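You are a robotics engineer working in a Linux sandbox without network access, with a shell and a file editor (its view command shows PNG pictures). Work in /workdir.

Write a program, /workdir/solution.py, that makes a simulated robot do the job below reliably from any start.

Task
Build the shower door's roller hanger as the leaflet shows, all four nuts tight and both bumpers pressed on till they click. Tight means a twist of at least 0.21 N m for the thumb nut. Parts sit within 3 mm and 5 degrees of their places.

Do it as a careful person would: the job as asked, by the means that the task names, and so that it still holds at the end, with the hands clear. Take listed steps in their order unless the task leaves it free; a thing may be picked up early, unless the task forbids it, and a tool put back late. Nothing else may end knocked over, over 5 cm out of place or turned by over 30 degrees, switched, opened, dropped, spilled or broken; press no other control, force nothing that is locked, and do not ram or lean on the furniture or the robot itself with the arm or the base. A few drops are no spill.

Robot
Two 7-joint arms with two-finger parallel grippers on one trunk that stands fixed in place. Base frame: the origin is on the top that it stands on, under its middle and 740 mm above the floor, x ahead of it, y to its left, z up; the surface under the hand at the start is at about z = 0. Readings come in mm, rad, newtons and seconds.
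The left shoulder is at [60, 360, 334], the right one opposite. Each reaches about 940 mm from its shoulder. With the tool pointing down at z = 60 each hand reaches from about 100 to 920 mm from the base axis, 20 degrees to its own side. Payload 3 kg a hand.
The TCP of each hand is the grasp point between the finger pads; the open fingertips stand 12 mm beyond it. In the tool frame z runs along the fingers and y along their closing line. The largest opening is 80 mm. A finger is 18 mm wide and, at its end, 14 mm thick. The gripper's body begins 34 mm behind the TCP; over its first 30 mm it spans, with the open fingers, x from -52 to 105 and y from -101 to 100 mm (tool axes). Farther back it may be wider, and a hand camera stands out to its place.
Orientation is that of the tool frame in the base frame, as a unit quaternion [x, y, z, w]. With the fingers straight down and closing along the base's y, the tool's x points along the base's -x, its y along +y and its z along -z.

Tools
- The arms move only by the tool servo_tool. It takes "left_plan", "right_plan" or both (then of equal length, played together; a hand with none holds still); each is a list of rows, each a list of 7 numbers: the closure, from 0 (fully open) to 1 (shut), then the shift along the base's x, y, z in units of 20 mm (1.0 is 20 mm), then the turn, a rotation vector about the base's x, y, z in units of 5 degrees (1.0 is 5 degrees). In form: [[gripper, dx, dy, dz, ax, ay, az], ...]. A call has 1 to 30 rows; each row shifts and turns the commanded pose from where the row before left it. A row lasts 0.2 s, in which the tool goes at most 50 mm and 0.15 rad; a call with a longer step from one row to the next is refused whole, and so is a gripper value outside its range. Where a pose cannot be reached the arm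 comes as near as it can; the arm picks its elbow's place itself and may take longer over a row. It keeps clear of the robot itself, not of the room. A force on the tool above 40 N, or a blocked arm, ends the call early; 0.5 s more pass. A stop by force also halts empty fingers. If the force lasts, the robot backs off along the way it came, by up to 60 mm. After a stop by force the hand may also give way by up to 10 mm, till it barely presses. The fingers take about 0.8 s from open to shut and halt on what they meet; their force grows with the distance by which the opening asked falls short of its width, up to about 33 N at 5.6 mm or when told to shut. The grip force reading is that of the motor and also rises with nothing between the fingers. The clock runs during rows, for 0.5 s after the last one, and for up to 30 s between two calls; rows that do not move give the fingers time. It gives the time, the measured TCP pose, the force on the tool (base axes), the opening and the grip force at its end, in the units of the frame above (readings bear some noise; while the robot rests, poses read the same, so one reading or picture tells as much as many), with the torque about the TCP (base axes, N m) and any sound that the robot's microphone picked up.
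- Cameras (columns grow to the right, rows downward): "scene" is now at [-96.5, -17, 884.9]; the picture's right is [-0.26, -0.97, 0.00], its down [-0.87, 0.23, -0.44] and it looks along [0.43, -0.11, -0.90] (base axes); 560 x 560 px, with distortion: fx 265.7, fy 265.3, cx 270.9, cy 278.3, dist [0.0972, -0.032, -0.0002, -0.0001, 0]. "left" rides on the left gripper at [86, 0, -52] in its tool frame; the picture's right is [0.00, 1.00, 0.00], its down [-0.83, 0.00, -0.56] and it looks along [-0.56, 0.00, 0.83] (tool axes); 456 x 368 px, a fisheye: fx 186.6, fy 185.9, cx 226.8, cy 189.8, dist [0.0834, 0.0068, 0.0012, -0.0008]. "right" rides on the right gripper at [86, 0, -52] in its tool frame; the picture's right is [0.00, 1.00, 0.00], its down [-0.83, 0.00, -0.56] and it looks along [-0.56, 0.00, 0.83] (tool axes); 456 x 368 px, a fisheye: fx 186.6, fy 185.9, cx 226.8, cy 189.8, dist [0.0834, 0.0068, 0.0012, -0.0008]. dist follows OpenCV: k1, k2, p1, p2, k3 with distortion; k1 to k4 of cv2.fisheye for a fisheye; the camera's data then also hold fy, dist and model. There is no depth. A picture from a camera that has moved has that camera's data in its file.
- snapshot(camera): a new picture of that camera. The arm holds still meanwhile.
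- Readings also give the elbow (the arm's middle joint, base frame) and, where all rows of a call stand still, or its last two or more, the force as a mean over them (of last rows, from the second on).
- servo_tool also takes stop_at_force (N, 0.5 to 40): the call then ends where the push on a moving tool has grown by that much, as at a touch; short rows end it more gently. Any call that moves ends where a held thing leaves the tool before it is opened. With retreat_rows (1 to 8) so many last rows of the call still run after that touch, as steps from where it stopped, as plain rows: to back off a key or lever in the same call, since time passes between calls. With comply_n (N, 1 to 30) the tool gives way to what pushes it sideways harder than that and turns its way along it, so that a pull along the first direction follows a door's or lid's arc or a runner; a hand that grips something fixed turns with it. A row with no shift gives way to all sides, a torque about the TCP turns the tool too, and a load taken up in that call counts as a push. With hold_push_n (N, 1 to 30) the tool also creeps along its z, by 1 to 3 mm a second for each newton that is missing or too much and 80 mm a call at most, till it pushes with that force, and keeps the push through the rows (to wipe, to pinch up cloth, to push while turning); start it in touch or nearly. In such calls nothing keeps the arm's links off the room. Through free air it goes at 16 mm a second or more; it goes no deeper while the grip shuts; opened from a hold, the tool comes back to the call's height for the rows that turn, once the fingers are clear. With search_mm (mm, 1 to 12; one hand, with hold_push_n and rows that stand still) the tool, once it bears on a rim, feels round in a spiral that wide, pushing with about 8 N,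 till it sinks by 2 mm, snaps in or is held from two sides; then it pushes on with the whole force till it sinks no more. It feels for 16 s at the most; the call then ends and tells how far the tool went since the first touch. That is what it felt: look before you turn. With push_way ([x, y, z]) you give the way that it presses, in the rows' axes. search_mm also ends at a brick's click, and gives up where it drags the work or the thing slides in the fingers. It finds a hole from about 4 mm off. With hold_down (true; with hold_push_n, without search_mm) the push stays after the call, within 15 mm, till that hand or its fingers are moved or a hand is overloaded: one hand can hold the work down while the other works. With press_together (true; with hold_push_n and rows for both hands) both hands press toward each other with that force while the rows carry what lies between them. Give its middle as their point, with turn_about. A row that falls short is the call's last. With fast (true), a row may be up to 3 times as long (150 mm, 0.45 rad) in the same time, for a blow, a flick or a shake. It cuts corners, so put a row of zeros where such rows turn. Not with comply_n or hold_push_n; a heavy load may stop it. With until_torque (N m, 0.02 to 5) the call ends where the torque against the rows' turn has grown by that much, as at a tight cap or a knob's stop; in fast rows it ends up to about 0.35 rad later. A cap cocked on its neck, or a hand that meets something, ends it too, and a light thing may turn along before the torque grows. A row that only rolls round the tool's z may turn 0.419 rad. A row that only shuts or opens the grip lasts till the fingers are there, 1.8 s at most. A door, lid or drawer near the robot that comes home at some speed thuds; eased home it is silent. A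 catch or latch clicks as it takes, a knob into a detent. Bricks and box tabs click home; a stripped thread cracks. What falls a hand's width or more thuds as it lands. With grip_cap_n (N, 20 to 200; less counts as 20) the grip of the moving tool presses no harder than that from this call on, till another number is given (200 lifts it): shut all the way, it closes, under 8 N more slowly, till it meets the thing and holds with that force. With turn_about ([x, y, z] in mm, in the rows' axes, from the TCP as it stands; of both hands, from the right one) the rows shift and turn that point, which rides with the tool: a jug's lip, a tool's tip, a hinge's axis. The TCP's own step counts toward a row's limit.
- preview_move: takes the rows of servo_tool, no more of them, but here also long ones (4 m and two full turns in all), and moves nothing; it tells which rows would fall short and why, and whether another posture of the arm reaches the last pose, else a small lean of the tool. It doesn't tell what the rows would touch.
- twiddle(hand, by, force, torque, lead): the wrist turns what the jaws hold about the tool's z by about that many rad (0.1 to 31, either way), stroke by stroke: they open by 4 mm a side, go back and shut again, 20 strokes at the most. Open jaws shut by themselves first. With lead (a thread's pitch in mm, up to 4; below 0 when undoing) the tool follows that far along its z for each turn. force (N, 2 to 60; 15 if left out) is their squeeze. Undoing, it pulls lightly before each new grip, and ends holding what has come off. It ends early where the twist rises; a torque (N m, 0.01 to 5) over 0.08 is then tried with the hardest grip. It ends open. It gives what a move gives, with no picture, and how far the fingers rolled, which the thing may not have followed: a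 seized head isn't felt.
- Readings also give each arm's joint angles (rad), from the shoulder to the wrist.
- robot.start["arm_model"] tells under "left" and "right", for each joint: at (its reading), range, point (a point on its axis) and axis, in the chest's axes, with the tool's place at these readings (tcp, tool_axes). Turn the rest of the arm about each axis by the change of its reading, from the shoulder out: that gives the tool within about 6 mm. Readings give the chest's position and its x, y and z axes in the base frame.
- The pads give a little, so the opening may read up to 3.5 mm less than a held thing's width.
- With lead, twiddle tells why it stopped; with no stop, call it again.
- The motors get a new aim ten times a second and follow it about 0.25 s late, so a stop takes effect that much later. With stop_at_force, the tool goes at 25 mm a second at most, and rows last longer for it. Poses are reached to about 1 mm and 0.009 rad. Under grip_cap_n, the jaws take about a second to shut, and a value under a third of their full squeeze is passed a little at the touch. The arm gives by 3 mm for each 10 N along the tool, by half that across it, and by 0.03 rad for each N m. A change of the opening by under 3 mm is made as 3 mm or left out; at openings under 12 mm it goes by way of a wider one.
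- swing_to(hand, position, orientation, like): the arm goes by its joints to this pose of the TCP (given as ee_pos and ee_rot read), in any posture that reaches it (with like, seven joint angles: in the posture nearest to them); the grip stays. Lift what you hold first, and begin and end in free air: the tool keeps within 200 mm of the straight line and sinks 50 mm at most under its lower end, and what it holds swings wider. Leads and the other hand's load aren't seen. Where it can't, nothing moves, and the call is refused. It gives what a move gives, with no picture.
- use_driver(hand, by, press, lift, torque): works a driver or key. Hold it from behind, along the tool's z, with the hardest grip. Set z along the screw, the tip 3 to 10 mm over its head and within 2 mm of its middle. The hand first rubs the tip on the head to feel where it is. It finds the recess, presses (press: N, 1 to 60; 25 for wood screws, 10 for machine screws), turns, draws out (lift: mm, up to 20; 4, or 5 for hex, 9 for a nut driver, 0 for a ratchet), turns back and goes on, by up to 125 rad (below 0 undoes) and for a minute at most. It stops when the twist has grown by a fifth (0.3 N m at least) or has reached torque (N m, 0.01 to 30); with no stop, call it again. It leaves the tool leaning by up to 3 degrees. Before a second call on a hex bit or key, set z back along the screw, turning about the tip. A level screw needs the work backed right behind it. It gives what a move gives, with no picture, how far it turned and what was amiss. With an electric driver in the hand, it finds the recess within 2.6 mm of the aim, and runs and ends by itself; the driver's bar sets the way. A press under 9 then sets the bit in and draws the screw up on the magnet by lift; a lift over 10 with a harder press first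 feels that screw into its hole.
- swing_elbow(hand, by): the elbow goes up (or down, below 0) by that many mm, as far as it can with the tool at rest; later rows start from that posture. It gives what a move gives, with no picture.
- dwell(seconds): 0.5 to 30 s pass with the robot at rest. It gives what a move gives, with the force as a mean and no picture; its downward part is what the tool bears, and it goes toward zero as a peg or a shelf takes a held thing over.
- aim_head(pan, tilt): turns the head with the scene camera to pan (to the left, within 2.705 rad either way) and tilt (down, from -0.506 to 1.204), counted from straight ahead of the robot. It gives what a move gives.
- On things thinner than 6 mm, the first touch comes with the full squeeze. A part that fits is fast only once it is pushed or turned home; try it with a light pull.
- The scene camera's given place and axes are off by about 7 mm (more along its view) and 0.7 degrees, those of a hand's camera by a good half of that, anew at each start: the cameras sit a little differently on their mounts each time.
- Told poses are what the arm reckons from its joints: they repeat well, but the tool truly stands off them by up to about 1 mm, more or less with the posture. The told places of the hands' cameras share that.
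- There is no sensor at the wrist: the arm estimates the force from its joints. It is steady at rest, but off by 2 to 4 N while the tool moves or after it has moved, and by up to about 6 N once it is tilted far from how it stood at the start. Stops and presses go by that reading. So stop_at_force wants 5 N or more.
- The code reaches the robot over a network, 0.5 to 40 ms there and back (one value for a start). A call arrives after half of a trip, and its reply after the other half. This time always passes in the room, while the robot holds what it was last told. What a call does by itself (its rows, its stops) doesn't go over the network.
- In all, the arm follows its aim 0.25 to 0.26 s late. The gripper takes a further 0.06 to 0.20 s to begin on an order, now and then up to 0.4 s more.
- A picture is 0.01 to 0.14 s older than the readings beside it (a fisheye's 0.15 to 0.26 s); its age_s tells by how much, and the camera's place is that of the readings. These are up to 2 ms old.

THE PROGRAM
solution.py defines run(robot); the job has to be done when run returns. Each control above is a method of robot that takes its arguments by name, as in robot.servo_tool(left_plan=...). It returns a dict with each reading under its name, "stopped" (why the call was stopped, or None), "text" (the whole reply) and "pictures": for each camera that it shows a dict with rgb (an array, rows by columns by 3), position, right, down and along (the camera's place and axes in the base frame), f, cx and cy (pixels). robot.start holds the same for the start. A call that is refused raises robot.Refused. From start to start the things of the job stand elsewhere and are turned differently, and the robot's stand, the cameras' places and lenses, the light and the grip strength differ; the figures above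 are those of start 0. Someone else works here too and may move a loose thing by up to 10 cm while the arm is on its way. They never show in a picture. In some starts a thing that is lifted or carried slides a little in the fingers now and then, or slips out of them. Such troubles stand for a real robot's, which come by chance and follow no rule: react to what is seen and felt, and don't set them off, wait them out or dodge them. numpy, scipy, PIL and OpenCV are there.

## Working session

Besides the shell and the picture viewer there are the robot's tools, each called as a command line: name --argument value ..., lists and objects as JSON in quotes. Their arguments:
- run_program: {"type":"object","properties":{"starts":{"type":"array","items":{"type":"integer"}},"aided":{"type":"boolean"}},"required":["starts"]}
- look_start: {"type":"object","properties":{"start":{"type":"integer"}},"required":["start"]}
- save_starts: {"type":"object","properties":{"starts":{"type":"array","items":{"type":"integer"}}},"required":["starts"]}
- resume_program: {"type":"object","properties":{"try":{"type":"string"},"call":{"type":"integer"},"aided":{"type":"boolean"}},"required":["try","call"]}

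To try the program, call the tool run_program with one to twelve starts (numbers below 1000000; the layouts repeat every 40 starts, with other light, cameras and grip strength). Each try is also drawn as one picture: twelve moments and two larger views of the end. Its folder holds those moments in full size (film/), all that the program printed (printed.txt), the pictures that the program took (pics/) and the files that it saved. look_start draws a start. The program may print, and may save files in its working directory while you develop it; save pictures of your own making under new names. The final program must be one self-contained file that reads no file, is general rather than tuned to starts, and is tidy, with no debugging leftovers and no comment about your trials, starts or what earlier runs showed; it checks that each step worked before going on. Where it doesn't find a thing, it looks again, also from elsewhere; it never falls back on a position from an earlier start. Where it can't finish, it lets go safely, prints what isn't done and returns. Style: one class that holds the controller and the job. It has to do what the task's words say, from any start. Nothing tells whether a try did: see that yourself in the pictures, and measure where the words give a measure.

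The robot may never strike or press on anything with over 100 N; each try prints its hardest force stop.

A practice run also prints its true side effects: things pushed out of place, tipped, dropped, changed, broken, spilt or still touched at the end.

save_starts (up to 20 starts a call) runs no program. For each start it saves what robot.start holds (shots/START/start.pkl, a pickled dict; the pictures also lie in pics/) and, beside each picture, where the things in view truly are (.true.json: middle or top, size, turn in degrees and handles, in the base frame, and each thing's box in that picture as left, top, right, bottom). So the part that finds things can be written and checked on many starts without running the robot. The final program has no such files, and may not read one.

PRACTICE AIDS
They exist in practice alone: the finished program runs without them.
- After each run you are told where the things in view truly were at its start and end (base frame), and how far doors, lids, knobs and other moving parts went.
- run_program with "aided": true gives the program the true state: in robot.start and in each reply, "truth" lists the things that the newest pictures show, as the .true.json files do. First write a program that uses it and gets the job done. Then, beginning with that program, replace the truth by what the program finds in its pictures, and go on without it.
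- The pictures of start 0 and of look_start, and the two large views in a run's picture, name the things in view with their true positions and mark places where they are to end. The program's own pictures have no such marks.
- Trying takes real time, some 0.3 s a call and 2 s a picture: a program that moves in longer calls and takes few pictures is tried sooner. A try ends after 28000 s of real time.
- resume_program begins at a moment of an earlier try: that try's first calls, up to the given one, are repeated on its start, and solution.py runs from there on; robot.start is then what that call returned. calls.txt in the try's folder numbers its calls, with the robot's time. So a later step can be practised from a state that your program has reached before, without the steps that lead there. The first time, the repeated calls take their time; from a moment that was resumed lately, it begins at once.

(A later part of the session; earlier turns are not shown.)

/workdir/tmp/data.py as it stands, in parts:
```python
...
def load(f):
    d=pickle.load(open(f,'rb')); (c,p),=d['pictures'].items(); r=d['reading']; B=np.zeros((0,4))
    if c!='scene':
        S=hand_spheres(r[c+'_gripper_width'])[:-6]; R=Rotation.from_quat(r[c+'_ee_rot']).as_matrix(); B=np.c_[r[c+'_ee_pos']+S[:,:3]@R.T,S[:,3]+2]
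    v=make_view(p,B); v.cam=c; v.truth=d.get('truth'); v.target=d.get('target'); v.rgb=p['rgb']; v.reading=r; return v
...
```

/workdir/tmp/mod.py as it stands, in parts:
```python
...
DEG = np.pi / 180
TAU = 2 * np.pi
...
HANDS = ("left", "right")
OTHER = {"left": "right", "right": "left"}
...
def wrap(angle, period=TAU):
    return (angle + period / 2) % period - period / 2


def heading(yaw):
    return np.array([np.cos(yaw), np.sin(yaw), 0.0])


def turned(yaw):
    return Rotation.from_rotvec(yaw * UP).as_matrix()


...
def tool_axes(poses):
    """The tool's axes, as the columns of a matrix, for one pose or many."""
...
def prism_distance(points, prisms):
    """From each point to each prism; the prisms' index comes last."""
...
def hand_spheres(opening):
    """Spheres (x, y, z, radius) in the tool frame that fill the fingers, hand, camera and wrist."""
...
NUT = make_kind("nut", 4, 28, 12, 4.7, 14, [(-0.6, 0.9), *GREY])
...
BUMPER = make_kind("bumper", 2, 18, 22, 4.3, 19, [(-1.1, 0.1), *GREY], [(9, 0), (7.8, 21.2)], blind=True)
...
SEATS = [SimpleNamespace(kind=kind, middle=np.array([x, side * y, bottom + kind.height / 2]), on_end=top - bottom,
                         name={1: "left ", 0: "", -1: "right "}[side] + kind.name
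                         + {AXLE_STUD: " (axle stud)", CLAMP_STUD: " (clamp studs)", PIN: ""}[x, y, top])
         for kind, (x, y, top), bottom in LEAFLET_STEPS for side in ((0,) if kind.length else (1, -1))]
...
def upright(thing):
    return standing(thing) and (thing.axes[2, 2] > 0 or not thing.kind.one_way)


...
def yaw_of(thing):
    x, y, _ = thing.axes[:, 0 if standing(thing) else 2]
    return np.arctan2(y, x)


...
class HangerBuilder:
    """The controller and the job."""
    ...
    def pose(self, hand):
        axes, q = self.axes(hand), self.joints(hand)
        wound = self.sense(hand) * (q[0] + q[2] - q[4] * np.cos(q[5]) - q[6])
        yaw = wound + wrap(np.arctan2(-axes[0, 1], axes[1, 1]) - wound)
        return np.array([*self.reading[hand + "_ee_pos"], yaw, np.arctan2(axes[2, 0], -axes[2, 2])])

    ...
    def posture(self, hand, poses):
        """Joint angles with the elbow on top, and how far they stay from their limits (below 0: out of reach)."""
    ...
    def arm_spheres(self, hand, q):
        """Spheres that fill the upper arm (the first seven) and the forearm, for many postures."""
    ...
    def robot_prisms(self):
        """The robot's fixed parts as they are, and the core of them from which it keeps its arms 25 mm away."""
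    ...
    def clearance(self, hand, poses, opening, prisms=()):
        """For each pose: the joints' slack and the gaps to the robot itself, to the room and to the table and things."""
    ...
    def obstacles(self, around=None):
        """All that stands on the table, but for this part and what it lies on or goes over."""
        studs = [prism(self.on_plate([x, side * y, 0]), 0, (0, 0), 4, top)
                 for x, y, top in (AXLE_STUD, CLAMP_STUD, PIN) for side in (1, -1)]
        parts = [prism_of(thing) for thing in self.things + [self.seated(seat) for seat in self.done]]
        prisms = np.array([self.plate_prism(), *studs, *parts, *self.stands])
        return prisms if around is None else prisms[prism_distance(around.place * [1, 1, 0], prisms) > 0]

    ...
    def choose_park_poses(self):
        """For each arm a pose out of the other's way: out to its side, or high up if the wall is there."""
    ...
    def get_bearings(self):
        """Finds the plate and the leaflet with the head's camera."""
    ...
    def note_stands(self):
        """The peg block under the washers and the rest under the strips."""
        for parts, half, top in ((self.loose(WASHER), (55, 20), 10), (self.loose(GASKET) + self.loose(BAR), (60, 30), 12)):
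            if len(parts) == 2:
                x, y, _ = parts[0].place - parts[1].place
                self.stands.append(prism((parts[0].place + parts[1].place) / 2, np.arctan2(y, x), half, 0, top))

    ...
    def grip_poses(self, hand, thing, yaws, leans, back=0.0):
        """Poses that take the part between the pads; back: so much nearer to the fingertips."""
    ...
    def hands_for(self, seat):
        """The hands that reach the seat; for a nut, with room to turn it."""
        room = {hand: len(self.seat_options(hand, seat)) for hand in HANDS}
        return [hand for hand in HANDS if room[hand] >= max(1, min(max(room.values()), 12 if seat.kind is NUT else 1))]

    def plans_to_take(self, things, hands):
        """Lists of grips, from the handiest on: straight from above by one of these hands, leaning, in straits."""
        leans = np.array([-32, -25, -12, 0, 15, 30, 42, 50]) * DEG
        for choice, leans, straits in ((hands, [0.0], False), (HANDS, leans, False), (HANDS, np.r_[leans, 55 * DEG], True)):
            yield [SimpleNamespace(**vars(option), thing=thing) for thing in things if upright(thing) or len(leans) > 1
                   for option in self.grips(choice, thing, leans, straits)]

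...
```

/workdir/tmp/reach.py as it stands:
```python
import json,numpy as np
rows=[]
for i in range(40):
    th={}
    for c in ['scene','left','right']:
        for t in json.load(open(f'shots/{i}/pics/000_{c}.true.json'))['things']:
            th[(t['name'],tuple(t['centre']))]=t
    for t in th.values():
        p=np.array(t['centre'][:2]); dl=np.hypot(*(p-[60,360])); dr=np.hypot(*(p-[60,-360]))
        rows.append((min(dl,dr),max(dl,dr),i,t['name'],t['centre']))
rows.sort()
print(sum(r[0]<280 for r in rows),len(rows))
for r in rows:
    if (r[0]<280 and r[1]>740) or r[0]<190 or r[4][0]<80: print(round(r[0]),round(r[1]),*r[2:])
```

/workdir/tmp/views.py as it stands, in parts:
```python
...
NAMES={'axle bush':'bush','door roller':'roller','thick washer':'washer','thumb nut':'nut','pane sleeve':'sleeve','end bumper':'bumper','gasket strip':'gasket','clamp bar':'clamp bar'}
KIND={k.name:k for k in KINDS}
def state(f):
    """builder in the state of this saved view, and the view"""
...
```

```bash
cd /workdir && sed -n '172,182p' runs/019_start22/calls.txt | cut -c1-250; ls runs/019_start22/film; cat runs/019_start22/printed.txt | tail -20; python3 tmp/reach.py; cd tmp; python3 - <<'E'
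from views import *
b,v=state('/workdir/runs/019_start22/v029_fasten.pkl'); b.choose_park_poses()
print(b.plate,b.leaflet,b.reading['right_ee_pos'],b.reading['right_joint angles'],b.reading['right_elbow'], b.pose('right'))
print(b.arm['right'].range)
E
```

```text
172 254.3 s servo_tool
173 255.8 s servo_tool
174 256.8 s dwell
175 256.8 s snapshot
176 257.0 s preview_move
177 260.2 s servo_tool
178 261.1 s servo_tool
179 262.1 s servo_tool
180 262.1 s preview_move
181 264.3 s servo_tool
182 265.3 s dwell
00_0s.png
01_54s.png
02_112s.png
03_179s.png
04_283s.png
05_441s.png
06_606s.png
07_786s.png
08_966s.png
09_1193s.png
10_1476s.png
11_1753s.png
Trouble: the right arm was stopped on its way.
Trouble: no nut can be reached.
Trouble: the right nut (axle stud) does not tighten.
Trouble: the right nut (axle stud) does not tighten.
Trouble: no nut can be reached.
Trouble: no nut can be reached.
Trouble: no nut can be reached.
Trouble: no nut can be reached.
Trouble: no nut can be reached.
Trouble: no nut can be reached.
Trouble: no nut can be reached.
Trouble: no nut can be reached.
CAP at right nut (clamp studs)
t 1753.0 calls 1250 previews 96 looks 99 cpu 232
198 640
111 610 12 thumb nut [42.0, -250.0, 6.0]
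119 609 28 end bumper [100.0, -248.0, 9.0]
122 653 5 thumb nut [157.0, -286.0, 6.0]
124 658 19 axle bush [162.0, 290.0, 10.0]
125 712 18 thumb nut [184.0, -341.0, 6.0]
130 676 29 thumb nut [178.0, -306.0, 6.0]
131 601 38 door roller [110.0, -239.0, 8.0]
132 592 26 pane sleeve [89.0, -231.0, 5.0]
133 664 26 thumb nut [176.0, -294.0, 6.0]
135 604 13 pane sleeve [123.0, 241.0, 5.0]
135 642 30 thumb nut [164.0, -274.0, 6.0]
135 673 16 thumb nut [182.0, -302.0, 6.0]
140 733 24 thumb nut [200.0, -359.0, 6.0]
148 628 32 pane sleeve [168.0, 259.0, 5.0]
149 573 7 end bumper [83.0, -213.0, 9.0]
150 573 11 thumb nut [36.0, -212.0, 6.0]
151 574 28 door roller [96.0, 213.0, 8.0]
152 628 36 axle bush [173.0, 258.0, 10.0]
155 592 7 thumb nut [140.0, -227.0, 6.0]
155 569 2 pane sleeve [92.0, 208.0, 5.0]
155 609 20 thumb nut [160.0, -241.0, 6.0]
156 779 38 thumb nut [210.0, -404.0, 6.0]
157 711 17 thumb nut [215.0, -334.0, 6.0]
157 726 27 thumb nut [217.0, -349.0, 6.0]
158 663 15 axle bush [201.0, 288.0, 10.0]
162 751 27 axle bush [221.0, 374.0, 10.0]
162 594 22 clamp bar [152.0, -227.0, 15.0]
163 587 5 thumb nut [145.0, -221.0, 6.0]
164 652 0 end bumper [201.0, -277.0, 9.0]
164 575 24 end bumper [128.0, -211.0, 9.0]
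164 649 37 door roller [200.0, 274.0, 8.0]
165 555 8 thumb nut [54.0, -195.0, 6.0]
166 554 27 thumb nut [72.0, -194.0, 6.0]
168 760 10 pane sleeve [227.0, 381.0, 5.0]
171 661 27 end bumper [213.0, -283.0, 9.0]
173 656 6 end bumper [212.0, -278.0, 9.0]
173 548 24 door roller [40.0, 188.0, 8.0]
174 628 34 door roller [197.0, 253.0, 8.0]
174 635 24 axle bush [202.0, 259.0, 10.0]
175 627 2 end bumper [198.0, -252.0, 9.0]
175 610 39 door roller [185.0, 237.0, 8.0]
175 611 34 thumb nut [186.0, -238.0, 6.0]
177 758 11 thumb nut [236.0, -377.0, 6.0]
177 568 19 thumb nut [140.0, -202.0, 6.0]
179 689 36 thumb nut [231.0, -307.0, 6.0]
180 551 22 thumb nut [6.0, -188.0, 6.0]
181 656 10 thumb nut [220.0, -276.0, 6.0]
181 624 3 pane sleeve [202.0, 248.0, 5.0]
181 737 18 axle bush [241.0, 354.0, 10.0]
181 569 32 pane sleeve [149.0, 202.0, 5.0]
182 543 22 gasket strip [98.0, -182.0, 14.0]
182 842 0 thumb nut [206.0, -469.0, 6.0]
184 563 31 door roller [145.0, 197.0, 8.0]
185 660 19 thumb nut [226.0, -279.0, 6.0]
186 550 33 door roller [125.0, 186.0, 8.0]
186 662 12 pane sleeve [228.0, 280.0, 5.0]
186 753 21 door roller [246.0, 370.0, 8.0]
187 804 2 axle bush [236.0, 424.0, 10.0]
188 680 16 axle bush [237.0, 297.0, 10.0]
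190 601 33 axle bush [194.0, 226.0, 10.0]
195 822 30 door roller [236.0, 443.0, 8.0]
197 784 12 pane sleeve [253.0, 400.0, 5.0]
198 779 8 door roller [255.0, 394.0, 8.0]
198 781 16 end bumper [255.0, -396.0, 9.0]
199 753 12 thumb nut [259.0, -366.0, 6.0]
199 759 13 door roller [259.0, 372.0, 8.0]
206 775 3 thick washer [264.0, 388.0, 21.0]
211 755 22 pane sleeve [271.0, 365.0, 5.0]
214 895 38 end bumper [196.0, -525.0, 9.0]
220 748 9 axle bush [280.0, 355.0, 10.0]
221 506 4 door roller [14.0, 144.0, 8.0]
221 502 22 end bumper [29.0, -141.0, 9.0]
223 497 33 end bumper [73.0, -137.0, 9.0]
223 504 22 end bumper [11.0, 142.0, 9.0]
223 835 34 pane sleeve [265.0, 449.0, 5.0]
225 841 24 thumb nut [263.0, -456.0, 6.0]
225 801 1 axle bush [279.0, 410.0, 10.0]
230 914 26 end bumper [198.0, -544.0, 9.0]
230 809 28 door roller [283.0, 418.0, 8.0]
231 798 36 door roller [287.0, 405.0, 8.0]
233 767 11 end bumper [293.0, -371.0, 9.0]
234 844 17 thumb nut [273.0, -457.0, 6.0]
238 755 19 pane sleeve [298.0, 357.0, 5.0]
239 757 19 gasket strip [299.0, -358.0, 14.0]
240 859 23 door roller [272.0, 472.0, 8.0]
240 824 4 pane sleeve [289.0, 432.0, 5.0]
241 753 20 axle bush [301.0, 353.0, 10.0]
250 870 10 door roller [278.0, 482.0, 8.0]
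250 470 21 thumb nut [63.0, 110.0, 6.0]
253 847 38 thumb nut [295.0, -454.0, 6.0]
254 757 15 end bumper [314.0, -353.0, 9.0]
255 762 30 end bumper [315.0, -358.0, 9.0]
260 808 39 thick washer [316.0, 406.0, 21.0]
268 868 8 door roller [303.0, 473.0, 8.0]
268 852 2 axle bush [311.0, 454.0, 10.0]
269 795 0 thumb nut [327.0, -389.0, 6.0]
273 447 1 end bumper [68.0, -87.0, 9.0]
273 793 35 pane sleeve [332.0, 385.0, 5.0]
274 857 14 door roller [316.0, 458.0, 8.0]
275 461 22 thumb nut [-12.0, -95.0, 6.0]
275 445 3 door roller [75.0, 85.0, 8.0]
277 764 16 gasket strip [337.0, -352.0, 14.0]
346 454 22 thumb nut [-112.0, 60.0, 6.0]
[197.83  13.52  -0.73  -0.79] [377.95 -97.63  -0.76] [166.5, -54.9, 90.0] [-0.6, 0.171, 1.656, 2.922, -0.66, 0.291, -0.4] [144.9, -318.8, 647.1] [166.5  -54.9   90.     2.1    0.01]
[[-2.86  2.86]
 [-1.73  1.73]
 [-2.86  2.86]
 [ 0.1   3.04]
 [-2.86  2.86]
 [-0.58  3.12]
 [-3.65  2.08]]
```

View /workdir/runs/019_start22/film.png

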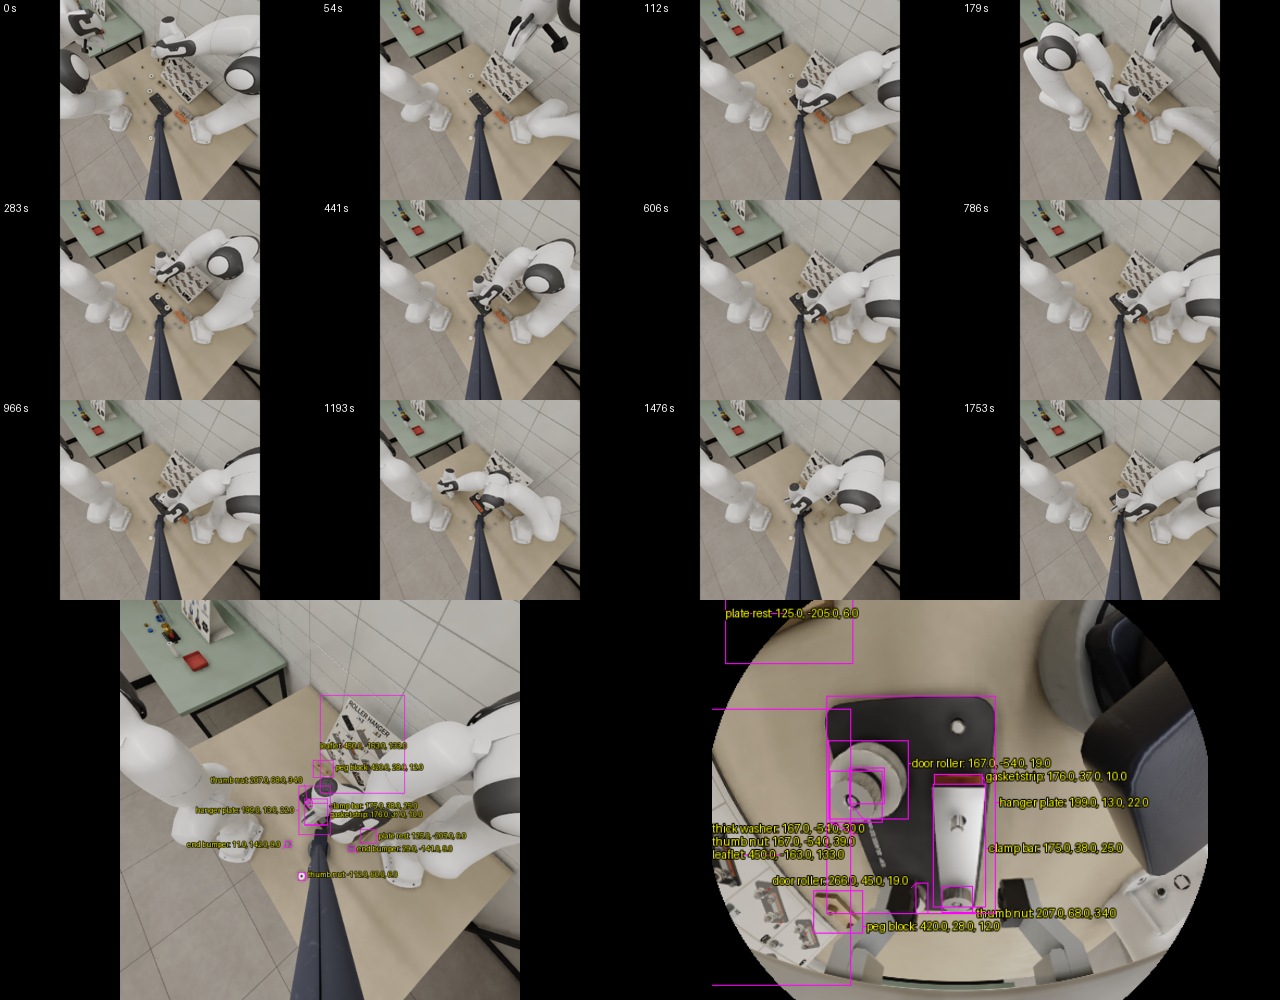

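```bash
cd /workdir && cat > tmp/lay.py <<'E'
from views import *
import json
def truth(i):
    th={}
    for c in ['scene','left','right']:
        for t in json.load(open(f'/workdir/shots/{i}/pics/000_{c}.true.json'))['things']: th[(t['name'],tuple(t['centre']))]=t
    return list(th.values())
def as_thing(t):
    k=KIND[NAMES[t['name']]]
    axes=turned(t['yaw']*DEG)@(k.on_side if t['tilt']>45 else np.eye(3))
    return SimpleNamespace(kind=k,place=np.array(t['centre'],float),axes=axes,sure_of_ends=1,distance=100,score=1)
def layout(i):
    """a builder that knows layout i"""
    b=HangerBuilder(SimpleNamespace(start=pickle.load(open(f'/workdir/shots/{i}/start.pkl','rb'))))
    T=truth(i); b.get_bearings()
    p=[t for t in T if t['name']=='hanger plate'][0]
    b.plate=np.r_[p['centre'][:2],0,b.plate[3]+wrap(p['yaw']*DEG-b.plate[3],TAU/4)]
    l=[t for t in T if t['name']=='leaflet']
    if l:
        yaw=b.plate[3]+wrap(l[0]['yaw']*DEG-b.plate[3],TAU/4); b.leaflet=np.r_[(np.array(l[0]['centre'])-97*heading(yaw))[:2],yaw]
    b.things=[as_thing(t) for t in T if t['name'] in NAMES]; b.note_stands(); b.choose_park_poses()
    for h in HANDS:
        q=b.posture(h,b.park_poses[h][None])[0][0]
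        b.reading.update({h+'_ee_pos':b.park_poses[h][:3],h+'_ee_rot':Rotation.from_matrix(tool_axes(b.park_poses[h])).as_quat(),h+'_joint angles':q})
    return b
E
cd tmp; python3 -c "
from lay import *
print([t for t in truth(0) if t['name'] in('leaflet','hanger plate','end bumper')])
b=layout(0); print(b.leaflet,b.plate); b2,v=state('/workdir/runs/019_start0/v030_pick.pkl'); print(b2.leaflet,b2.plate,[(t.place,t.axes[:,2]) for t in b2.things if t.kind is BUMPER],[(t.place,t.axes[:,2]) for t in b.things if t.kind is BUMPER])
"
cat > an1.py <<'E'
from lay import *
from multiprocessing import Pool
def f(i):
    b=layout(i); out=[]
    for t in b.things:
        n=[sum(1 for o in fam) for fam in b.plans_to_take([t],HANDS)]
        if n[0]==0 and (upright(t) or n[1]==0): out.append(f'{t.kind.name}{t.place[:2].astype(int)}{n}')
    s=[]
    for k,seat in enumerate(SEATS):
        b.done=SEATS[:k]; h=b.hands_for(seat); s.append(''.join(x[0] for x in h) or '--')
    return f'{i} plate {b.plate[:2].astype(int)} {b.plate[3]/DEG:.0f} n={len(b.things)} '+' '.join(s)+'\n     '+'; '.join(out)
with Pool(2) as p:
    for l in p.imap(f,range(40)): print(l.rstrip())
E
time OMP_NUM_THREADS=1 python3 an1.py
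```

```text
[{'name': 'end bumper', 'centre': [201.0, -277.0, 9.0], 'size': [18.0, 18.0, 22.0], 'yaw': 81.0, 'tilt': 93, 'foot_top_z': [-1.0, 19.0], 'box': [232, -46, 250, -41]}, {'name': 'end bumper', 'centre': [234.0, -221.0, 9.0], 'size': [18.0, 18.0, 22.0], 'yaw': 51.0, 'tilt': 93, 'foot_top_z': [-1.0, 19.0], 'box': [269, -37, 294, -14]}]Traceback (most recent call last):
  File "<string>", line 4, in <module>
    b=layout(0); print(b.leaflet,b.plate); b2,v=state('/workdir/runs/019_start0/v030_pick.pkl'); print(b2.leaflet,b2.plate,[(t.place,t.axes[:,2]) for t in b2.things if t.kind is BUMPER],[(t.place,t.axes[:,2]) for t in b.things if t.kind is BUMPER])
  File "/workdir/tmp/lay.py", line 16, in layout
    p=[t for t in T if t['name']=='hanger plate'][0]
      ~~~~~~~~~~~~~~~~~~~~~~~~~~~~~~~~~~~~~~~~~~~^^^
IndexError: list index out of range
multiprocessing.pool.RemoteTraceback: 
"""
Traceback (most recent call last):
  File "/workdir/tmp/an1.py", line 4, in f
    b=layout(i); out=[]
  File "/workdir/tmp/lay.py", line 16, in layout
    p=[t for t in T if t['name']=='hanger plate'][0]
      ~~~~~~~~~~~~~~~~~~~~~~~~~~~~~~~~~~~~~~~~~~~^^^
IndexError: list index out of range
"""

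The above exception was the direct cause of the following exception:

Traceback (most recent call last):
  File "/workdir/tmp/an1.py", line 13, in <module>
    for l in p.imap(f,range(40)): print(l.rstrip())
             ~~~~~~^^^^^^^^^^^^^
IndexError: list index out of range

real	0m1.038s
user	0m1.358s
sys	0m0.112s
```

```bash
cd /workdir/tmp; python3 - <<'E'
import json,pickle
d=json.load(open('/workdir/shots/0/pics/000_scene.true.json')); print(d.keys()); print([t['name'] for t in d['things']])
for k in d:
    if k not in('things',): print(k,str(d[k])[:600])
v=pickle.load(open('/workdir/runs/019_start0/v030_pick.pkl','rb')); print([t['name'] for t in v['truth']])
E
ls /workdir/runs/019_start0/ | grep -v pkl; ls /workdir/runs/019_start0/pics | head -5
```

```text
dict_keys(['time_s', 'things'])
['gasket strip', 'clamp bar', 'axle bush', 'door roller', 'thick washer', 'pane sleeve', 'axle bush', 'door roller', 'thick washer', 'pane sleeve', 'thumb nut', 'thumb nut', 'end bumper', 'thumb nut', 'thumb nut', 'end bumper']
time_s 0.0
['gasket strip', 'clamp bar', 'axle bush', 'door roller', 'thick washer', 'pane sleeve', 'axle bush', 'door roller', 'thick washer', 'pane sleeve', 'thumb nut', 'thumb nut', 'end bumper', 'thumb nut', 'end bumper', 'peg block']
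calls.txt
film
film.png
log.txt
pics
printed.txt
solution.py
000_left.json
000_left.png
000_right.json
000_right.png
000_scene.json
```

```bash
cd /workdir/tmp; python3 - <<'E'
s=open('lay.py').read()
a=s.index("    p=[t for t in T if t['name']=='hanger plate']"); b=s.index("    b.things=")
open('lay.py','w').write(s[:a]+s[b:])
E
python3 -c "
from lay import *
b=layout(0); print(b.leaflet,b.plate); b2,v=state('/workdir/runs/019_start0/v030_pick.pkl'); print(b2.leaflet,b2.plate,[(t.place,t.axes[:,2]) for t in b2.things if t.kind is BUMPER],[(t.place,t.axes[:,2]) for t in b.things if t.kind is BUMPER])
"; time OMP_NUM_THREADS=1 python3 an1.py
```

```text
[552.    12.    -0.03] [324. -52.   0.   0.]
[561.66 -13.38  -0.02] [329.34 -49.72   0.15   0.  ] [(array([ 235.31, -221.49,    8.36]), array([-0.59, -0.81,  0.06])), (array([ 200.89, -276.08,    8.36]), array([ 0.16,  0.99, -0.06]))] [(array([ 201., -277.,    9.]), array([ 0.16,  0.99, -0.06])), (array([ 234., -221.,    9.]), array([ 0.63,  0.78, -0.06]))]
0 plate [324 -52] 0 n=16 lr lr lr lr lr lr lr lr lr lr lr lr lr lr lr l
     nut[ 327 -389][0, 85, 619]; nut[ 206 -469][0, 30, 215]; nut[ 110 -103][0, 71, 567]
1 plate [328 104] 0 n=16 lr lr lr lr lr lr lr lr lr lr lr lr lr lr r lr
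     bush[279 410][0, 79, 622]
2 plate [328  48] 0 n=15 lr lr lr lr lr lr lr lr lr lr lr lr lr lr lr lr
     bush[236 424][0, 33, 283]; bush[311 454][0, 110, 714]; bumper[ 198 -252][0, 0, 14]
3 plate [268 116] 0 n=16 r lr r lr r lr r lr r r lr r r lr r lr
     roller[75 85][0, 44, 345]; washer[264 388][0, 67, 530]; bumper[449 -77][0, 0, 0]
4 plate [284  48] 0 n=15 lr lr lr lr lr lr lr lr lr lr lr lr lr lr r lr
     roller[ 14 144][0, 12, 189]; sleeve[289 432][0, 55, 396]; nut[106 -73][0, 82, 583]
5 plate [312   4] 0 n=16 lr lr lr lr lr lr lr lr lr lr lr lr lr lr lr lr
     nut[ 157 -286][0, 2, 111]; nut[ 264 -341][0, 72, 504]
6 plate [340  48] 0 n=16 lr lr lr lr lr lr lr lr lr lr lr lr lr lr lr lr
7 plate [340  48] 0 n=16 lr lr lr lr lr lr lr lr lr lr lr lr lr lr lr lr
     bumper[  83 -213][0, 0, 2]
8 plate [328 144] 0 n=16 lr lr lr lr lr lr lr lr lr r lr lr r lr r lr
     roller[255 394][0, 46, 358]; roller[303 473][0, 101, 596]; nut[  54 -195][0, 14, 118]
9 plate [324  64] 0 n=15 lr lr lr lr lr lr lr lr lr lr lr lr lr lr r lr
     bush[280 355][0, 103, 739]
10 plate [312  52] 0 n=16 lr lr lr lr lr lr lr lr lr lr lr lr lr lr r lr
     roller[278 482][0, 78, 490]; sleeve[227 381][0, 19, 152]; nut[ 220 -276][0, 70, 554]
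11 plate [328 -52] 0 n=16 lr lr lr lr lr lr lr lr lr lr lr lr lr lr lr lr
     bush[106 -21][0, 77, 807]; nut[ 236 -377][0, 21, 191]; nut[  36 -212][0, 6, 68]
12 plate [276  36] 0 n=16 lr lr lr lr lr lr lr lr lr lr lr lr lr lr r lr
     sleeve[253 400][0, 48, 351]; sleeve[228 280][0, 68, 536]; nut[ 259 -366][0, 73, 497]; nut[93  2][0, 34, 390]; nut[  42 -250][0, 0, 0]
13 plate [324  48] 0 n=16 lr lr lr lr lr lr lr lr lr lr lr lr lr lr lr lr
     roller[259 372][0, 65, 486]; sleeve[123 241][0, 17, 170]
14 plate [340  56] 0 n=16 lr lr lr lr lr lr lr lr lr lr lr lr lr lr lr lr
     roller[316 458][0, 113, 677]; bumper[ 359 -167][0, 0, 0]
15 plate [328 -44] 0 n=16 lr lr lr lr lr lr lr lr lr lr lr lr lr lr lr lr
     bush[201 288][0, 46, 425]
16 plate [332 -44] 0 n=16 lr lr lr lr lr lr lr lr lr lr lr lr lr lr lr lr
     bush[237 297][0, 67, 607]; nut[ 182 -302][0, 22, 231]
17 plate [324 -52] 0 n=16 lr lr lr lr lr lr lr lr lr lr lr lr lr lr lr l
     nut[ 215 -334][0, 32, 248]; nut[ 273 -457][0, 68, 438]
18 plate [340 -48] 0 n=16 lr lr lr lr lr lr lr lr lr lr lr lr lr lr lr lr
     bush[241 354][0, 49, 439]; nut[ 184 -341][0, 1, 97]
19 plate [344 -56] 0 n=16 lr lr lr lr lr lr lr lr lr lr lr lr lr lr lr lr
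     gasket[ 299 -358][0, 7, 30]; clamp bar[ 364 -384][0, 14, 48]; bush[162 290][0, 2, 212]; roller[120  86][0, 115, 794]; sleeve[298 357][0, 96, 767]; nut[ 226 -279][0, 61, 492]
20 plate [ 324 -132] 0 n=15 lr lr lr lr lr lr lr lr lr lr l lr lr l lr l
     gasket[ 342 -439][0, 13, 45]; bush[301 353][0, 117, 979]; nut[ 160 -241][0, 43, 360]
21 plate [340 152] 0 n=16 lr lr lr lr lr lr lr lr lr r lr lr r lr r lr
     roller[246 370][0, 48, 343]; nut[ 63 110][0, 45, 343]
22 plate [196  16] -45 n=16 lr lr lr lr lr lr lr lr lr lr lr lr lr r r --
     sleeve[271 365][0, 93, 601]; nut[   6 -188][0, 2, 52]; nut[-12 -95][0, 5, 59]; bumper[  29 -141][0, 0, 0]; bumper[ 11 142][0, 0, 6]
23 plate [332  68] 0 n=16 lr lr lr lr lr lr lr lr lr lr lr lr lr lr r lr
     roller[272 472][0, 69, 449]
24 plate [328 -52] 0 n=16 lr lr lr lr lr lr lr lr lr lr lr lr lr lr lr lr
     bush[202 259][0, 67, 616]; roller[ 40 188][0, 11, 136]; nut[ 200 -359][0, 15, 150]; nut[ 263 -456][0, 63, 394]; bumper[ 128 -211][0, 0, 16]
25 plate [324 -16] 0 n=16 lr lr lr lr lr lr lr lr lr lr lr lr lr lr lr lr
     clamp bar[ 487 -277][0, 0, 4]
26 plate [ 304 -260] 0 n=15 lr l lr l lr l lr l l l l l l l l --
     sleeve[  89 -231][0, 11, 123]; bumper[ 342 -401][0, 0, 0]; nut[ 176 -294][0, 2, 65]; nut[ 284 -550][0, 97, 572]
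27 plate [332 -44] 0 n=16 lr lr lr lr lr lr lr lr lr lr lr lr lr lr lr lr
     bush[221 374][0, 32, 299]; bush[105 -20][0, 74, 779]; nut[  72 -194][0, 21, 200]; nut[ 217 -349][0, 32, 255]
28 plate [276  -4] 0 n=16 lr lr lr lr lr lr lr lr lr lr lr lr lr lr lr lr
     roller[ 96 213][0, 24, 217]; roller[283 418][0, 80, 539]; bumper[ 100 -248][0, 0, 0]
29 plate [340 -48] 0 n=16 lr lr lr lr lr lr lr lr lr lr lr lr lr lr lr lr
     bumper[420 -73][0, 0, 0]; nut[ 178 -306][0, 17, 171]
30 plate [324  60] 0 n=15 lr lr lr lr lr lr lr lr lr lr lr lr lr lr r lr
     roller[236 443][0, 41, 310]; nut[ 164 -274][0, 15, 185]
31 plate [348 -48] 0 n=16 lr lr lr lr lr lr lr lr lr lr lr lr lr lr lr lr
32 plate [320 -52] 0 n=16 lr lr lr lr lr lr lr lr lr lr lr lr lr lr lr l
     sleeve[168 259][0, 39, 295]
33 plate [352  36] 0 n=14 lr lr lr lr lr lr lr lr lr lr lr lr lr lr lr lr
34 plate [332  44] 0 n=16 lr lr lr lr lr lr lr lr lr lr lr lr lr lr lr lr
     sleeve[265 449][0, 67, 417]; roller[197 253][0, 53, 435]
35 plate [332 -56] 0 n=16 lr lr lr lr lr lr lr lr lr lr lr lr lr lr lr lr
36 plate [328 -48] 0 n=16 lr lr lr lr lr lr lr lr lr lr lr lr lr lr lr lr
     sleeve[123 106][0, 123, 996]; bush[173 258][0, 45, 421]; roller[287 405][0, 94, 581]; nut[ 231 -307][0, 50, 373]
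37 plate [332 104] 0 n=16 lr lr lr lr lr lr lr lr lr lr lr lr lr lr r lr
     roller[200 274][0, 54, 365]
38 plate [ 356 -240] 0 n=16 lr lr lr lr lr lr lr lr l l l l l l lr l
     roller[ 110 -239][0, 13, 151]; nut[ 295 -454][0, 58, 391]; nut[ 210 -404][0, 23, 149]
39 plate [328 160] 0 n=16 lr lr lr lr lr lr lr lr r r lr r r lr r lr
     washer[326 465][0, 110, 770]; washer[316 406][0, 107, 777]
real	7m10.580s
user	12m46.712s
sys	1m19.469s
```

```bash
cd /workdir/tmp; cat > an2.py <<'E'
from lay import *
def detail(b,hand,poses,opening,prisms):
    q,slack=b.posture(hand,poses); spheres=hand_spheres(opening)
    centres=poses[:,None,:3]+spheres[:,:3]@tool_axes(poses).transpose(0,2,1)
    arm,ar=b.arm_spheres(hand,q); body,core=b.robot_prisms()
    slim=np.where(spheres[:,2]>-30,4.5,0)+np.where(spheres[:,2]<-100,3,0)
    o={}
    o['slack']=slack*100
    o['hbody']=(prism_distance(centres,body).min(-1)-3-spheres[:,3]).min(1)
    o['hcore']=(prism_distance(centres,core).min(-1)+slim-25-spheres[:,3]).min(1)
    o['abody']=(prism_distance(arm[:,7:],body).min(-1)-3-ar[7:]).min(1)
    o['acore']=(prism_distance(arm[:,7:],core).min(-1)-7-ar[7:]).min(1)
    P=b.parked_spheres[OTHER[hand]]; mv=np.concatenate([centres,arm[:,7:]],1); rr=np.r_[spheres[:,3],ar[7:]]
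    o['parked']=((np.linalg.norm(mv[:,:,None]-P[:,:3],axis=-1)-P[:,3]).min(-1)-25-rr).min(1)
    o['own']=(np.linalg.norm(centres[:,:,None]-arm[:,None,:7],axis=-1).min(-1)-72-spheres[:,3]).min(1)
    g=b.clearance(hand,poses,opening,prisms); o['room']=g.room-8; o['things']=g.things+5
    return o,q
def show(i,kind,xy,ignore=()):
    b=layout(i); t=[t for t in b.things if t.kind is kind and np.hypot(*(t.place[:2]-xy))<5]
    t=t[0] if t else SimpleNamespace(kind=kind,place=np.r_[xy,kind.height/2],axes=np.eye(3))
    b.things=[]
    print('layout',i,kind.name,t.place,'yaw',round(yaw_of(t)/DEG))
    for hand in HANDS:
        poses=b.grip_poses(hand,t,np.arange(0,360,7.5)*DEG,np.array([-32,-25,-12,0,15,30,42,50,55])*DEG,4)
        o,q=detail(b,hand,poses,kind.width+10,b.obstacles(around=t))
        for ig in ((),('abody','acore','parked')):
            w=np.min([v for k,v in o.items() if k not in ig],0); j=w.argmax()
            print('  ',hand,'ign' if ig else '   ','n',(w>0).sum(),'best',(poses[j,3:]/DEG).round(),{k:int(v[j]) for k,v in o.items() if v[j]<25},'yaws',sorted(set((poses[w>0,3]/DEG%360).round().astype(int).tolist()))[:14])
if __name__=='__main__':
    for a in [(12,NUT,(42,-250)),(22,NUT,(-112,60)),(22,BUMPER,(29,-141)),(22,BUMPER,(11,142)),(28,BUMPER,(100,-248)),(7,BUMPER,(83,-213)),(3,BUMPER,(449,-77)),(14,BUMPER,(359,-167)),(29,BUMPER,(420,-73)),(26,BUMPER,(342,-401)),(26,BUMPER,(270,-363)),(22,BUMPER,(99,-33))]: show(*a)
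E
python3 an2.py
```

```text
layout 12 nut [  42. -250.    6.] yaw -129
   left     n 0 best [-105.  -32.] {'slack': 22, 'hbody': 0, 'hcore': -10, 'abody': -7, 'things': 7} yaws []
   left ign n 0 best [-98. -32.] {'slack': 19, 'hbody': 2, 'hcore': -7, 'abody': -11, 'acore': 13, 'things': 7} yaws []
   right     n 0 best [82. 55.] {'slack': 16, 'hbody': 0, 'hcore': -8, 'things': 6} yaws []
   right ign n 0 best [82. 55.] {'slack': 16, 'hbody': 0, 'hcore': -8, 'things': 6} yaws []
layout 22 nut [-112.   60.    6.] yaw -105
   left     n 67 best [-165.   30.] {} yaws [23, 30, 82, 90, 98, 105, 150, 157, 165, 173, 180, 187, 195, 203]
   left ign n 71 best [-165.   30.] {} yaws [23, 30, 82, 90, 98, 105, 150, 157, 165, 173, 180, 187, 195, 203]
   right     n 49 best [195.  30.] {} yaws [128, 135, 142, 150, 158, 165, 172, 180, 188, 195, 202, 210, 315, 322]
   right ign n 123 best [195.  30.] {} yaws [0, 7, 15, 22, 75, 82, 90, 97, 105, 112, 120, 128, 135, 142]
layout 22 bumper [  29. -141.    9.] yaw 83
   left     n 34 best [ 0. 30.] {'hbody': 12, 'hcore': 12, 'parked': 12} yaws [0, 7, 15, 150, 158, 165, 172, 180, 188, 300, 308, 315, 322, 330]
   left ign n 138 best [-225.    0.] {'abody': -37} yaws [0, 7, 15, 45, 52, 60, 68, 75, 82, 90, 98, 105, 112, 120]
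   right     n 61 best [ 0. 42.] {'slack': 11, 'hbody': 13, 'hcore': 16, 'things': 11} yaws [0, 7, 15, 45, 52, 60, 68, 75, 82, 90, 97, 105, 112, 120]
   right ign n 62 best [-7. 15.] {'slack': 14, 'hbody': 13, 'hcore': 13, 'abody': 4} yaws [0, 7, 15, 45, 52, 60, 68, 75, 82, 90, 97, 105, 112, 120]
layout 22 bumper [ 11. 142.   9.] yaw -126
   left     n 60 best [-173.  -25.] {'slack': 10, 'hbody': 10, 'hcore': 10, 'abody': 20, 'things': 21} yaws [0, 7, 15, 23, 30, 45, 120, 128, 135, 142, 150, 157, 165, 173]
   left ign n 60 best [-210.   15.] {'slack': 14, 'hbody': 18, 'hcore': 12, 'abody': 2} yaws [0, 7, 15, 23, 30, 45, 120, 128, 135, 142, 150, 157, 165, 173]
   right     n 33 best [188. -25.] {'hbody': 10, 'hcore': 10, 'abody': 19, 'things': 21} yaws [0, 7, 15, 22, 30, 38, 45, 52, 60, 172, 180, 188, 195, 202]
   right ign n 137 best [225.   0.] {'abody': -50} yaws [0, 7, 15, 22, 30, 38, 45, 52, 60, 68, 75, 82, 90, 97]
layout 28 bumper [ 100. -248.    9.] yaw 136
   left     n 6 best [45. 55.] {'hcore': 4, 'things': 6} yaws [37, 45, 240, 248, 255, 263]
   left ign n 6 best [45. 55.] {'hcore': 4, 'things': 6} yaws [37, 45, 240, 248, 255, 263]
   right     n 8 best [68. 55.] {'slack': 18, 'hbody': 19, 'hcore': 4, 'things': 6} yaws [38, 45, 52, 60, 68, 75, 82, 90]
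   right ign n 8 best [68. 55.] {'slack': 18, 'hbody': 19, 'hcore': 4, 'things': 6} yaws [38, 45, 52, 60, 68, 75, 82, 90]
layout 7 bumper [  83. -213.    9.] yaw -42
   left     n 30 best [-120.  -25.] {'hcore': 19, 'abody': 17, 'things': 21} yaws [22, 30, 38, 45, 210, 218, 225, 232, 240, 248, 255, 262, 270]
   left ign n 50 best [-112.  -25.] {'hcore': 22, 'abody': 6, 'things': 21} yaws [22, 30, 38, 45, 120, 128, 210, 218, 225, 232, 240, 248, 255, 262]
   right     n 31 best [52. 50.] {'slack': 18, 'things': 13} yaws [22, 30, 38, 45, 52, 60, 68, 75, 82, 90, 97, 105, 128]
   right ign n 31 best [52. 50.] {'slack': 18, 'things': 13} yaws [22, 30, 38, 45, 52, 60, 68, 75, 82, 90, 97, 105, 128]
layout 3 bumper [449. -77.   9.] yaw -94
   left     n 54 best [ -8. -12.] {'room': 23} yaws [0, 8, 15, 22, 30, 38, 135, 143, 150, 158, 165, 172, 180, 187]
   left ign n 77 best [ -8. -12.] {'room': 23} yaws [0, 8, 15, 22, 30, 38, 135, 143, 150, 158, 165, 172, 180, 187]
   right     n 53 best [ -7. -12.] {'room': 23} yaws [0, 8, 15, 22, 30, 38, 128, 135, 142, 150, 158, 165, 173, 180]
   right ign n 68 best [ -7. -12.] {'room': 23} yaws [0, 8, 15, 22, 30, 38, 128, 135, 142, 150, 158, 165, 173, 180]
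layout 14 bumper [ 359. -167.    9.] yaw 92
   left     n 280 best [  0. -12.] {'things': 23} yaws [0, 8, 15, 22, 30, 38, 45, 52, 60, 67, 82, 90, 98, 105]
   left ign n 335 best [  0. -12.] {'things': 23} yaws [0, 8, 15, 22, 30, 38, 45, 52, 60, 67, 82, 90, 98, 105]
   right     n 301 best [0. 0.] {'slack': 24, 'things': 21} yaws [0, 8, 15, 23, 30, 37, 45, 52, 60, 68, 75, 82, 90, 98]
   right ign n 310 best [0. 0.] {'slack': 24, 'things': 21} yaws [0, 8, 15, 23, 30, 37, 45, 52, 60, 68, 75, 82, 90, 98]
layout 29 bumper [420. -73.   9.] yaw 115
   left     n 278 best [-180.  -12.] {'things': 22} yaws [0, 7, 15, 22, 30, 38, 45, 52, 60, 68, 75, 82, 90, 98]
   left ign n 282 best [-180.  -12.] {'things': 22} yaws [0, 7, 15, 22, 30, 38, 45, 52, 60, 68, 75, 82, 90, 98]
   right     n 297 best [180. -12.] {'things': 22} yaws [0, 8, 15, 22, 30, 38, 45, 53, 60, 68, 75, 82, 90, 98]
   right ign n 300 best [180. -12.] {'things': 22} yaws [0, 8, 15, 22, 30, 38, 45, 53, 60, 68, 75, 82, 90, 98]
layout 26 bumper [ 342. -401.    9.] yaw 10
   left     n 43 best [-82. -12.] {'things': 15} yaws [38, 45, 52, 60, 90, 98, 105, 112, 120, 128, 135, 142, 225, 233]
   left ign n 46 best [-82. -12.] {'things': 15} yaws [38, 45, 52, 60, 90, 98, 105, 112, 120, 128, 135, 142, 150, 225]
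   right     n 191 best [-82.  30.] {'slack': 24, 'things': 18} yaws [30, 37, 45, 52, 60, 67, 75, 82, 90, 98, 105, 112, 120, 128]
   right ign n 191 best [-82.  30.] {'slack': 24, 'things': 18} yaws [30, 37, 45, 52, 60, 67, 75, 82, 90, 98, 105, 112, 120, 128]
layout 26 bumper [ 270. -363.   11.] yaw 0
   left     n 118 best [-120.  -12.] {'things': 21} yaws [0, 7, 15, 22, 30, 38, 45, 52, 60, 82, 90, 98, 105, 112]
   left ign n 142 best [-150.   15.] {'abody': -4, 'acore': 22, 'parked': -5} yaws [0, 7, 15, 22, 30, 38, 45, 52, 60, 75, 82, 90, 98, 105]
   right     n 121 best [-60.  42.] {'slack': 18, 'things': 18} yaws [0, 8, 15, 45, 52, 60, 67, 75, 82, 90, 98, 105, 112, 120]
   right ign n 121 best [-60.  42.] {'slack': 18, 'things': 18} yaws [0, 8, 15, 45, 52, 60, 67, 75, 82, 90, 98, 105, 112, 120]
layout 22 bumper [ 99. -33.  11.] yaw 0
   left     n 47 best [-218.  -25.] {'hbody': 16, 'parked': 22, 'things': 15} yaws [15, 23, 30, 45, 98, 105, 113, 120, 128, 135, 142, 150, 157, 165]
   left ign n 57 best [-218.  -25.] {'hbody': 16, 'parked': 22, 'things': 15} yaws [15, 23, 30, 45, 98, 105, 113, 120, 128, 135, 142, 150, 157, 165]
   right     n 42 best [142. -25.] {'slack': 16, 'hbody': 16, 'things': 15} yaws [15, 22, 30, 45, 105, 112, 128, 135, 142, 150, 158, 165, 172, 180]
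   right ign n 42 best [142. -25.] {'slack': 16, 'hbody': 16, 'things': 15} yaws [15, 22, 30, 45, 105, 112, 128, 135, 142, 150, 158, 165, 172, 180]
```

```bash
cd /workdir; grep -B14 -A12 "^1262 #838 MISHAP" runs/019_start19/log.txt | cut -c1-200; grep -h -E "lower (left|right) bumper|push (25|34)|on stud (left|right) bumper 0.[3-9]" runs/019_start{0,1,2,7,18,19,28}/log.txt | cut -c1-100; grep -B3 -A8 "^1166 #787 MISHAP" runs/019_start7/log.txt | cut -c1-200
```

```text
1198 #796   width 15.5 [2.45 0.   5.96]
1199 #798   v110 pick in hand: truth-belief (tool) [-2.06 -0.45  0.25] tilt 94
1200 #799 set_down
1208 #803   v111 set_down in hand: truth-belief (tool) [-1.79 -0.13  0.13] tilt 19
1208 #803   v111 map [198. 127. 159.] gas1 cla0 rol0 was0 bus0 sle0 nut0 bum1 cpu 0.13
1214 #809   v112 map [198.  93. 144.] gas1 cla0 rol0 was0 bus0 sle0 nut0 bum2 cpu 0.43
1232 #817   v113 map [119. 120. 106.] gas1 cla0 rol0 was0 bus0 sle0 nut0 bum2 cpu 0.27
1232 #817 seize right bumper [200.7  115.23  11.  ] axis [0. 0. 1.] score 0.62 yaw/lean [0. 0.]
1236 #820   width 15.5 [ 0.44 -0.    7.5 ]
1237 #822   v114 pick in hand: truth-belief (tool) [ 0.7  -0.33 -0.91] tilt 1
1248 #828   v115 hover in hand: truth-belief (tool) [ 0.84  0.18 -1.  ] tilt 1
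1253 #833 lower left bumper 0.0 0.0 8.7 10
1256 #834 push 25 7.0 None
1262 #838 push 34 5.3 None
1262 #838 MISHAP the left bumper did not click
1273 #845   v116 map [197. 120. 211.] gas1 cla0 rol0 was0 bus0 sle0 nut0 bum2 cpu 1.11
1273 #845 ===== left bumper
1290 #852 on stud left bumper 0.35 [-0.8 -0.8  1. ] 1.0
1290 #852 ===== right bumper
1294 #856   v118 map [361. 164.  62.] gas1 cla0 rol0 was0 bus0 sle0 nut0 bum1 cpu 0.51
1298 #860   v119 map [165. -52. 110.] gas1 cla0 rol0 was0 bus0 sle0 nut0 bum1 cpu 0.48
1302 #864   v120 map [179. -20.  68.] gas1 cla0 rol0 was0 bus0 sle0 nut0 bum1 cpu 0.29
1305 #868   v121 map [163. -81. 132.] gas1 cla0 rol0 was0 bus0 sle0 nut0 bum1 cpu 0.9
1305 #868 seize left bumper [ 155.9  -134.77    8.36] axis [-0.17 -0.98  0.06] score 0.6 yaw/lean [-99.96  15.  ]
1310 #871   width 15.7 [-1.66 -0.    6.12]
1311 #873   v122 pick in hand: truth-belief (tool) [-0.05 -0.35 -0.67] tilt 93
1312 #874 set_down
986 #692 lower left bumper 0.0 0.0 7.61 10
989 #693 push 25 -1.19 snap
992 #697 on stud left bumper 0.58 [0.8 0.  1.5] 1.0
1016 #716 lower right bumper 0.0 0.0 0.7 10
1018 #717 push 25 -0.8 snap
1022 #721 on stud right bumper 0.57 [ 0.8 -0.8  2.5] 1.0
1140 #791 lower left bumper 0.0 0.0 8.49 10
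1143 #792 push 25 -1.71 snap
1146 #796 on stud left bumper 0.56 [0.8 0.  2. ] 1.0
1379 #980 lower right bumper 0.0 0.0 1.46 10
1381 #981 push 25 -1.54 snap
1384 #985 on stud right bumper 0.58 [0.8 0.  0.5] 1.0
1158 #782 lower left bumper 0.0 0.0 9.18 10
1161 #783 push 25 -1.82 snap
1166 #787 on stud left bumper 0.64 [0.8 0.8 3.5] 1.0
1194 #801 on stud left bumper 0.59 [0.8 0.  1.5] 1.0
1368 #921 lower left bumper 0.0 0.0 8.68 10
1371 #922 push 25 -0.02 snap
1374 #926 on stud left bumper 0.6 [0.8 0.  1.5] 1.0
1447 #977 lower right bumper 0.0 0.0 1.25 10
1449 #978 push 25 -0.15 snap
1452 #982 on stud right bumper 0.59 [0.8 0.8 0.5] 1.0
1253 #833 lower left bumper 0.0 0.0 8.7 10
1256 #834 push 25 7.0 None
1262 #838 push 34 5.3 None
1290 #852 on stud left bumper 0.35 [-0.8 -0.8  1. ] 1.0
1391 #932 lower right bumper 0.0 0.0 8.47 10
1394 #933 push 25 -0.83 snap
1397 #937 on stud right bumper 0.52 [0.8 0.  1. ] 1.0
1261 #873 lower left bumper 0.0 0.0 8.31 10
1265 #874 push 25 0.51 None
1272 #878 push 34 -0.09 snap
1275 #881 on stud left bumper 0.59 [ 0.8 -0.8  0.5] 1.0
1158 #783 SOUND ['heard: snap']
1161 #783 push 25 -1.82 snap
1166 #787 on stud left bumper 0.64 [0.8 0.8 3.5] 1.0
1166 #787 MISHAP the left bumper is not seen in its seat
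1172 #793   v109 map [ 205. -128.  211.] gas0 cla0 rol0 was0 bus0 sle0 nut0 bum1 cpu 1.4
1172 #793 ===== left bumper
1194 #801 on stud left bumper 0.59 [0.8 0.  1.5] 1.0
1194 #801 ===== right bumper
1206 #805 swing right
1208 #805 MISHAP no bumper can be reached
1209 #806 ===== right bumper
1216 #810 on stud right bumper 0.11 [ 0.  -0.8 -0.5] 0.19
```

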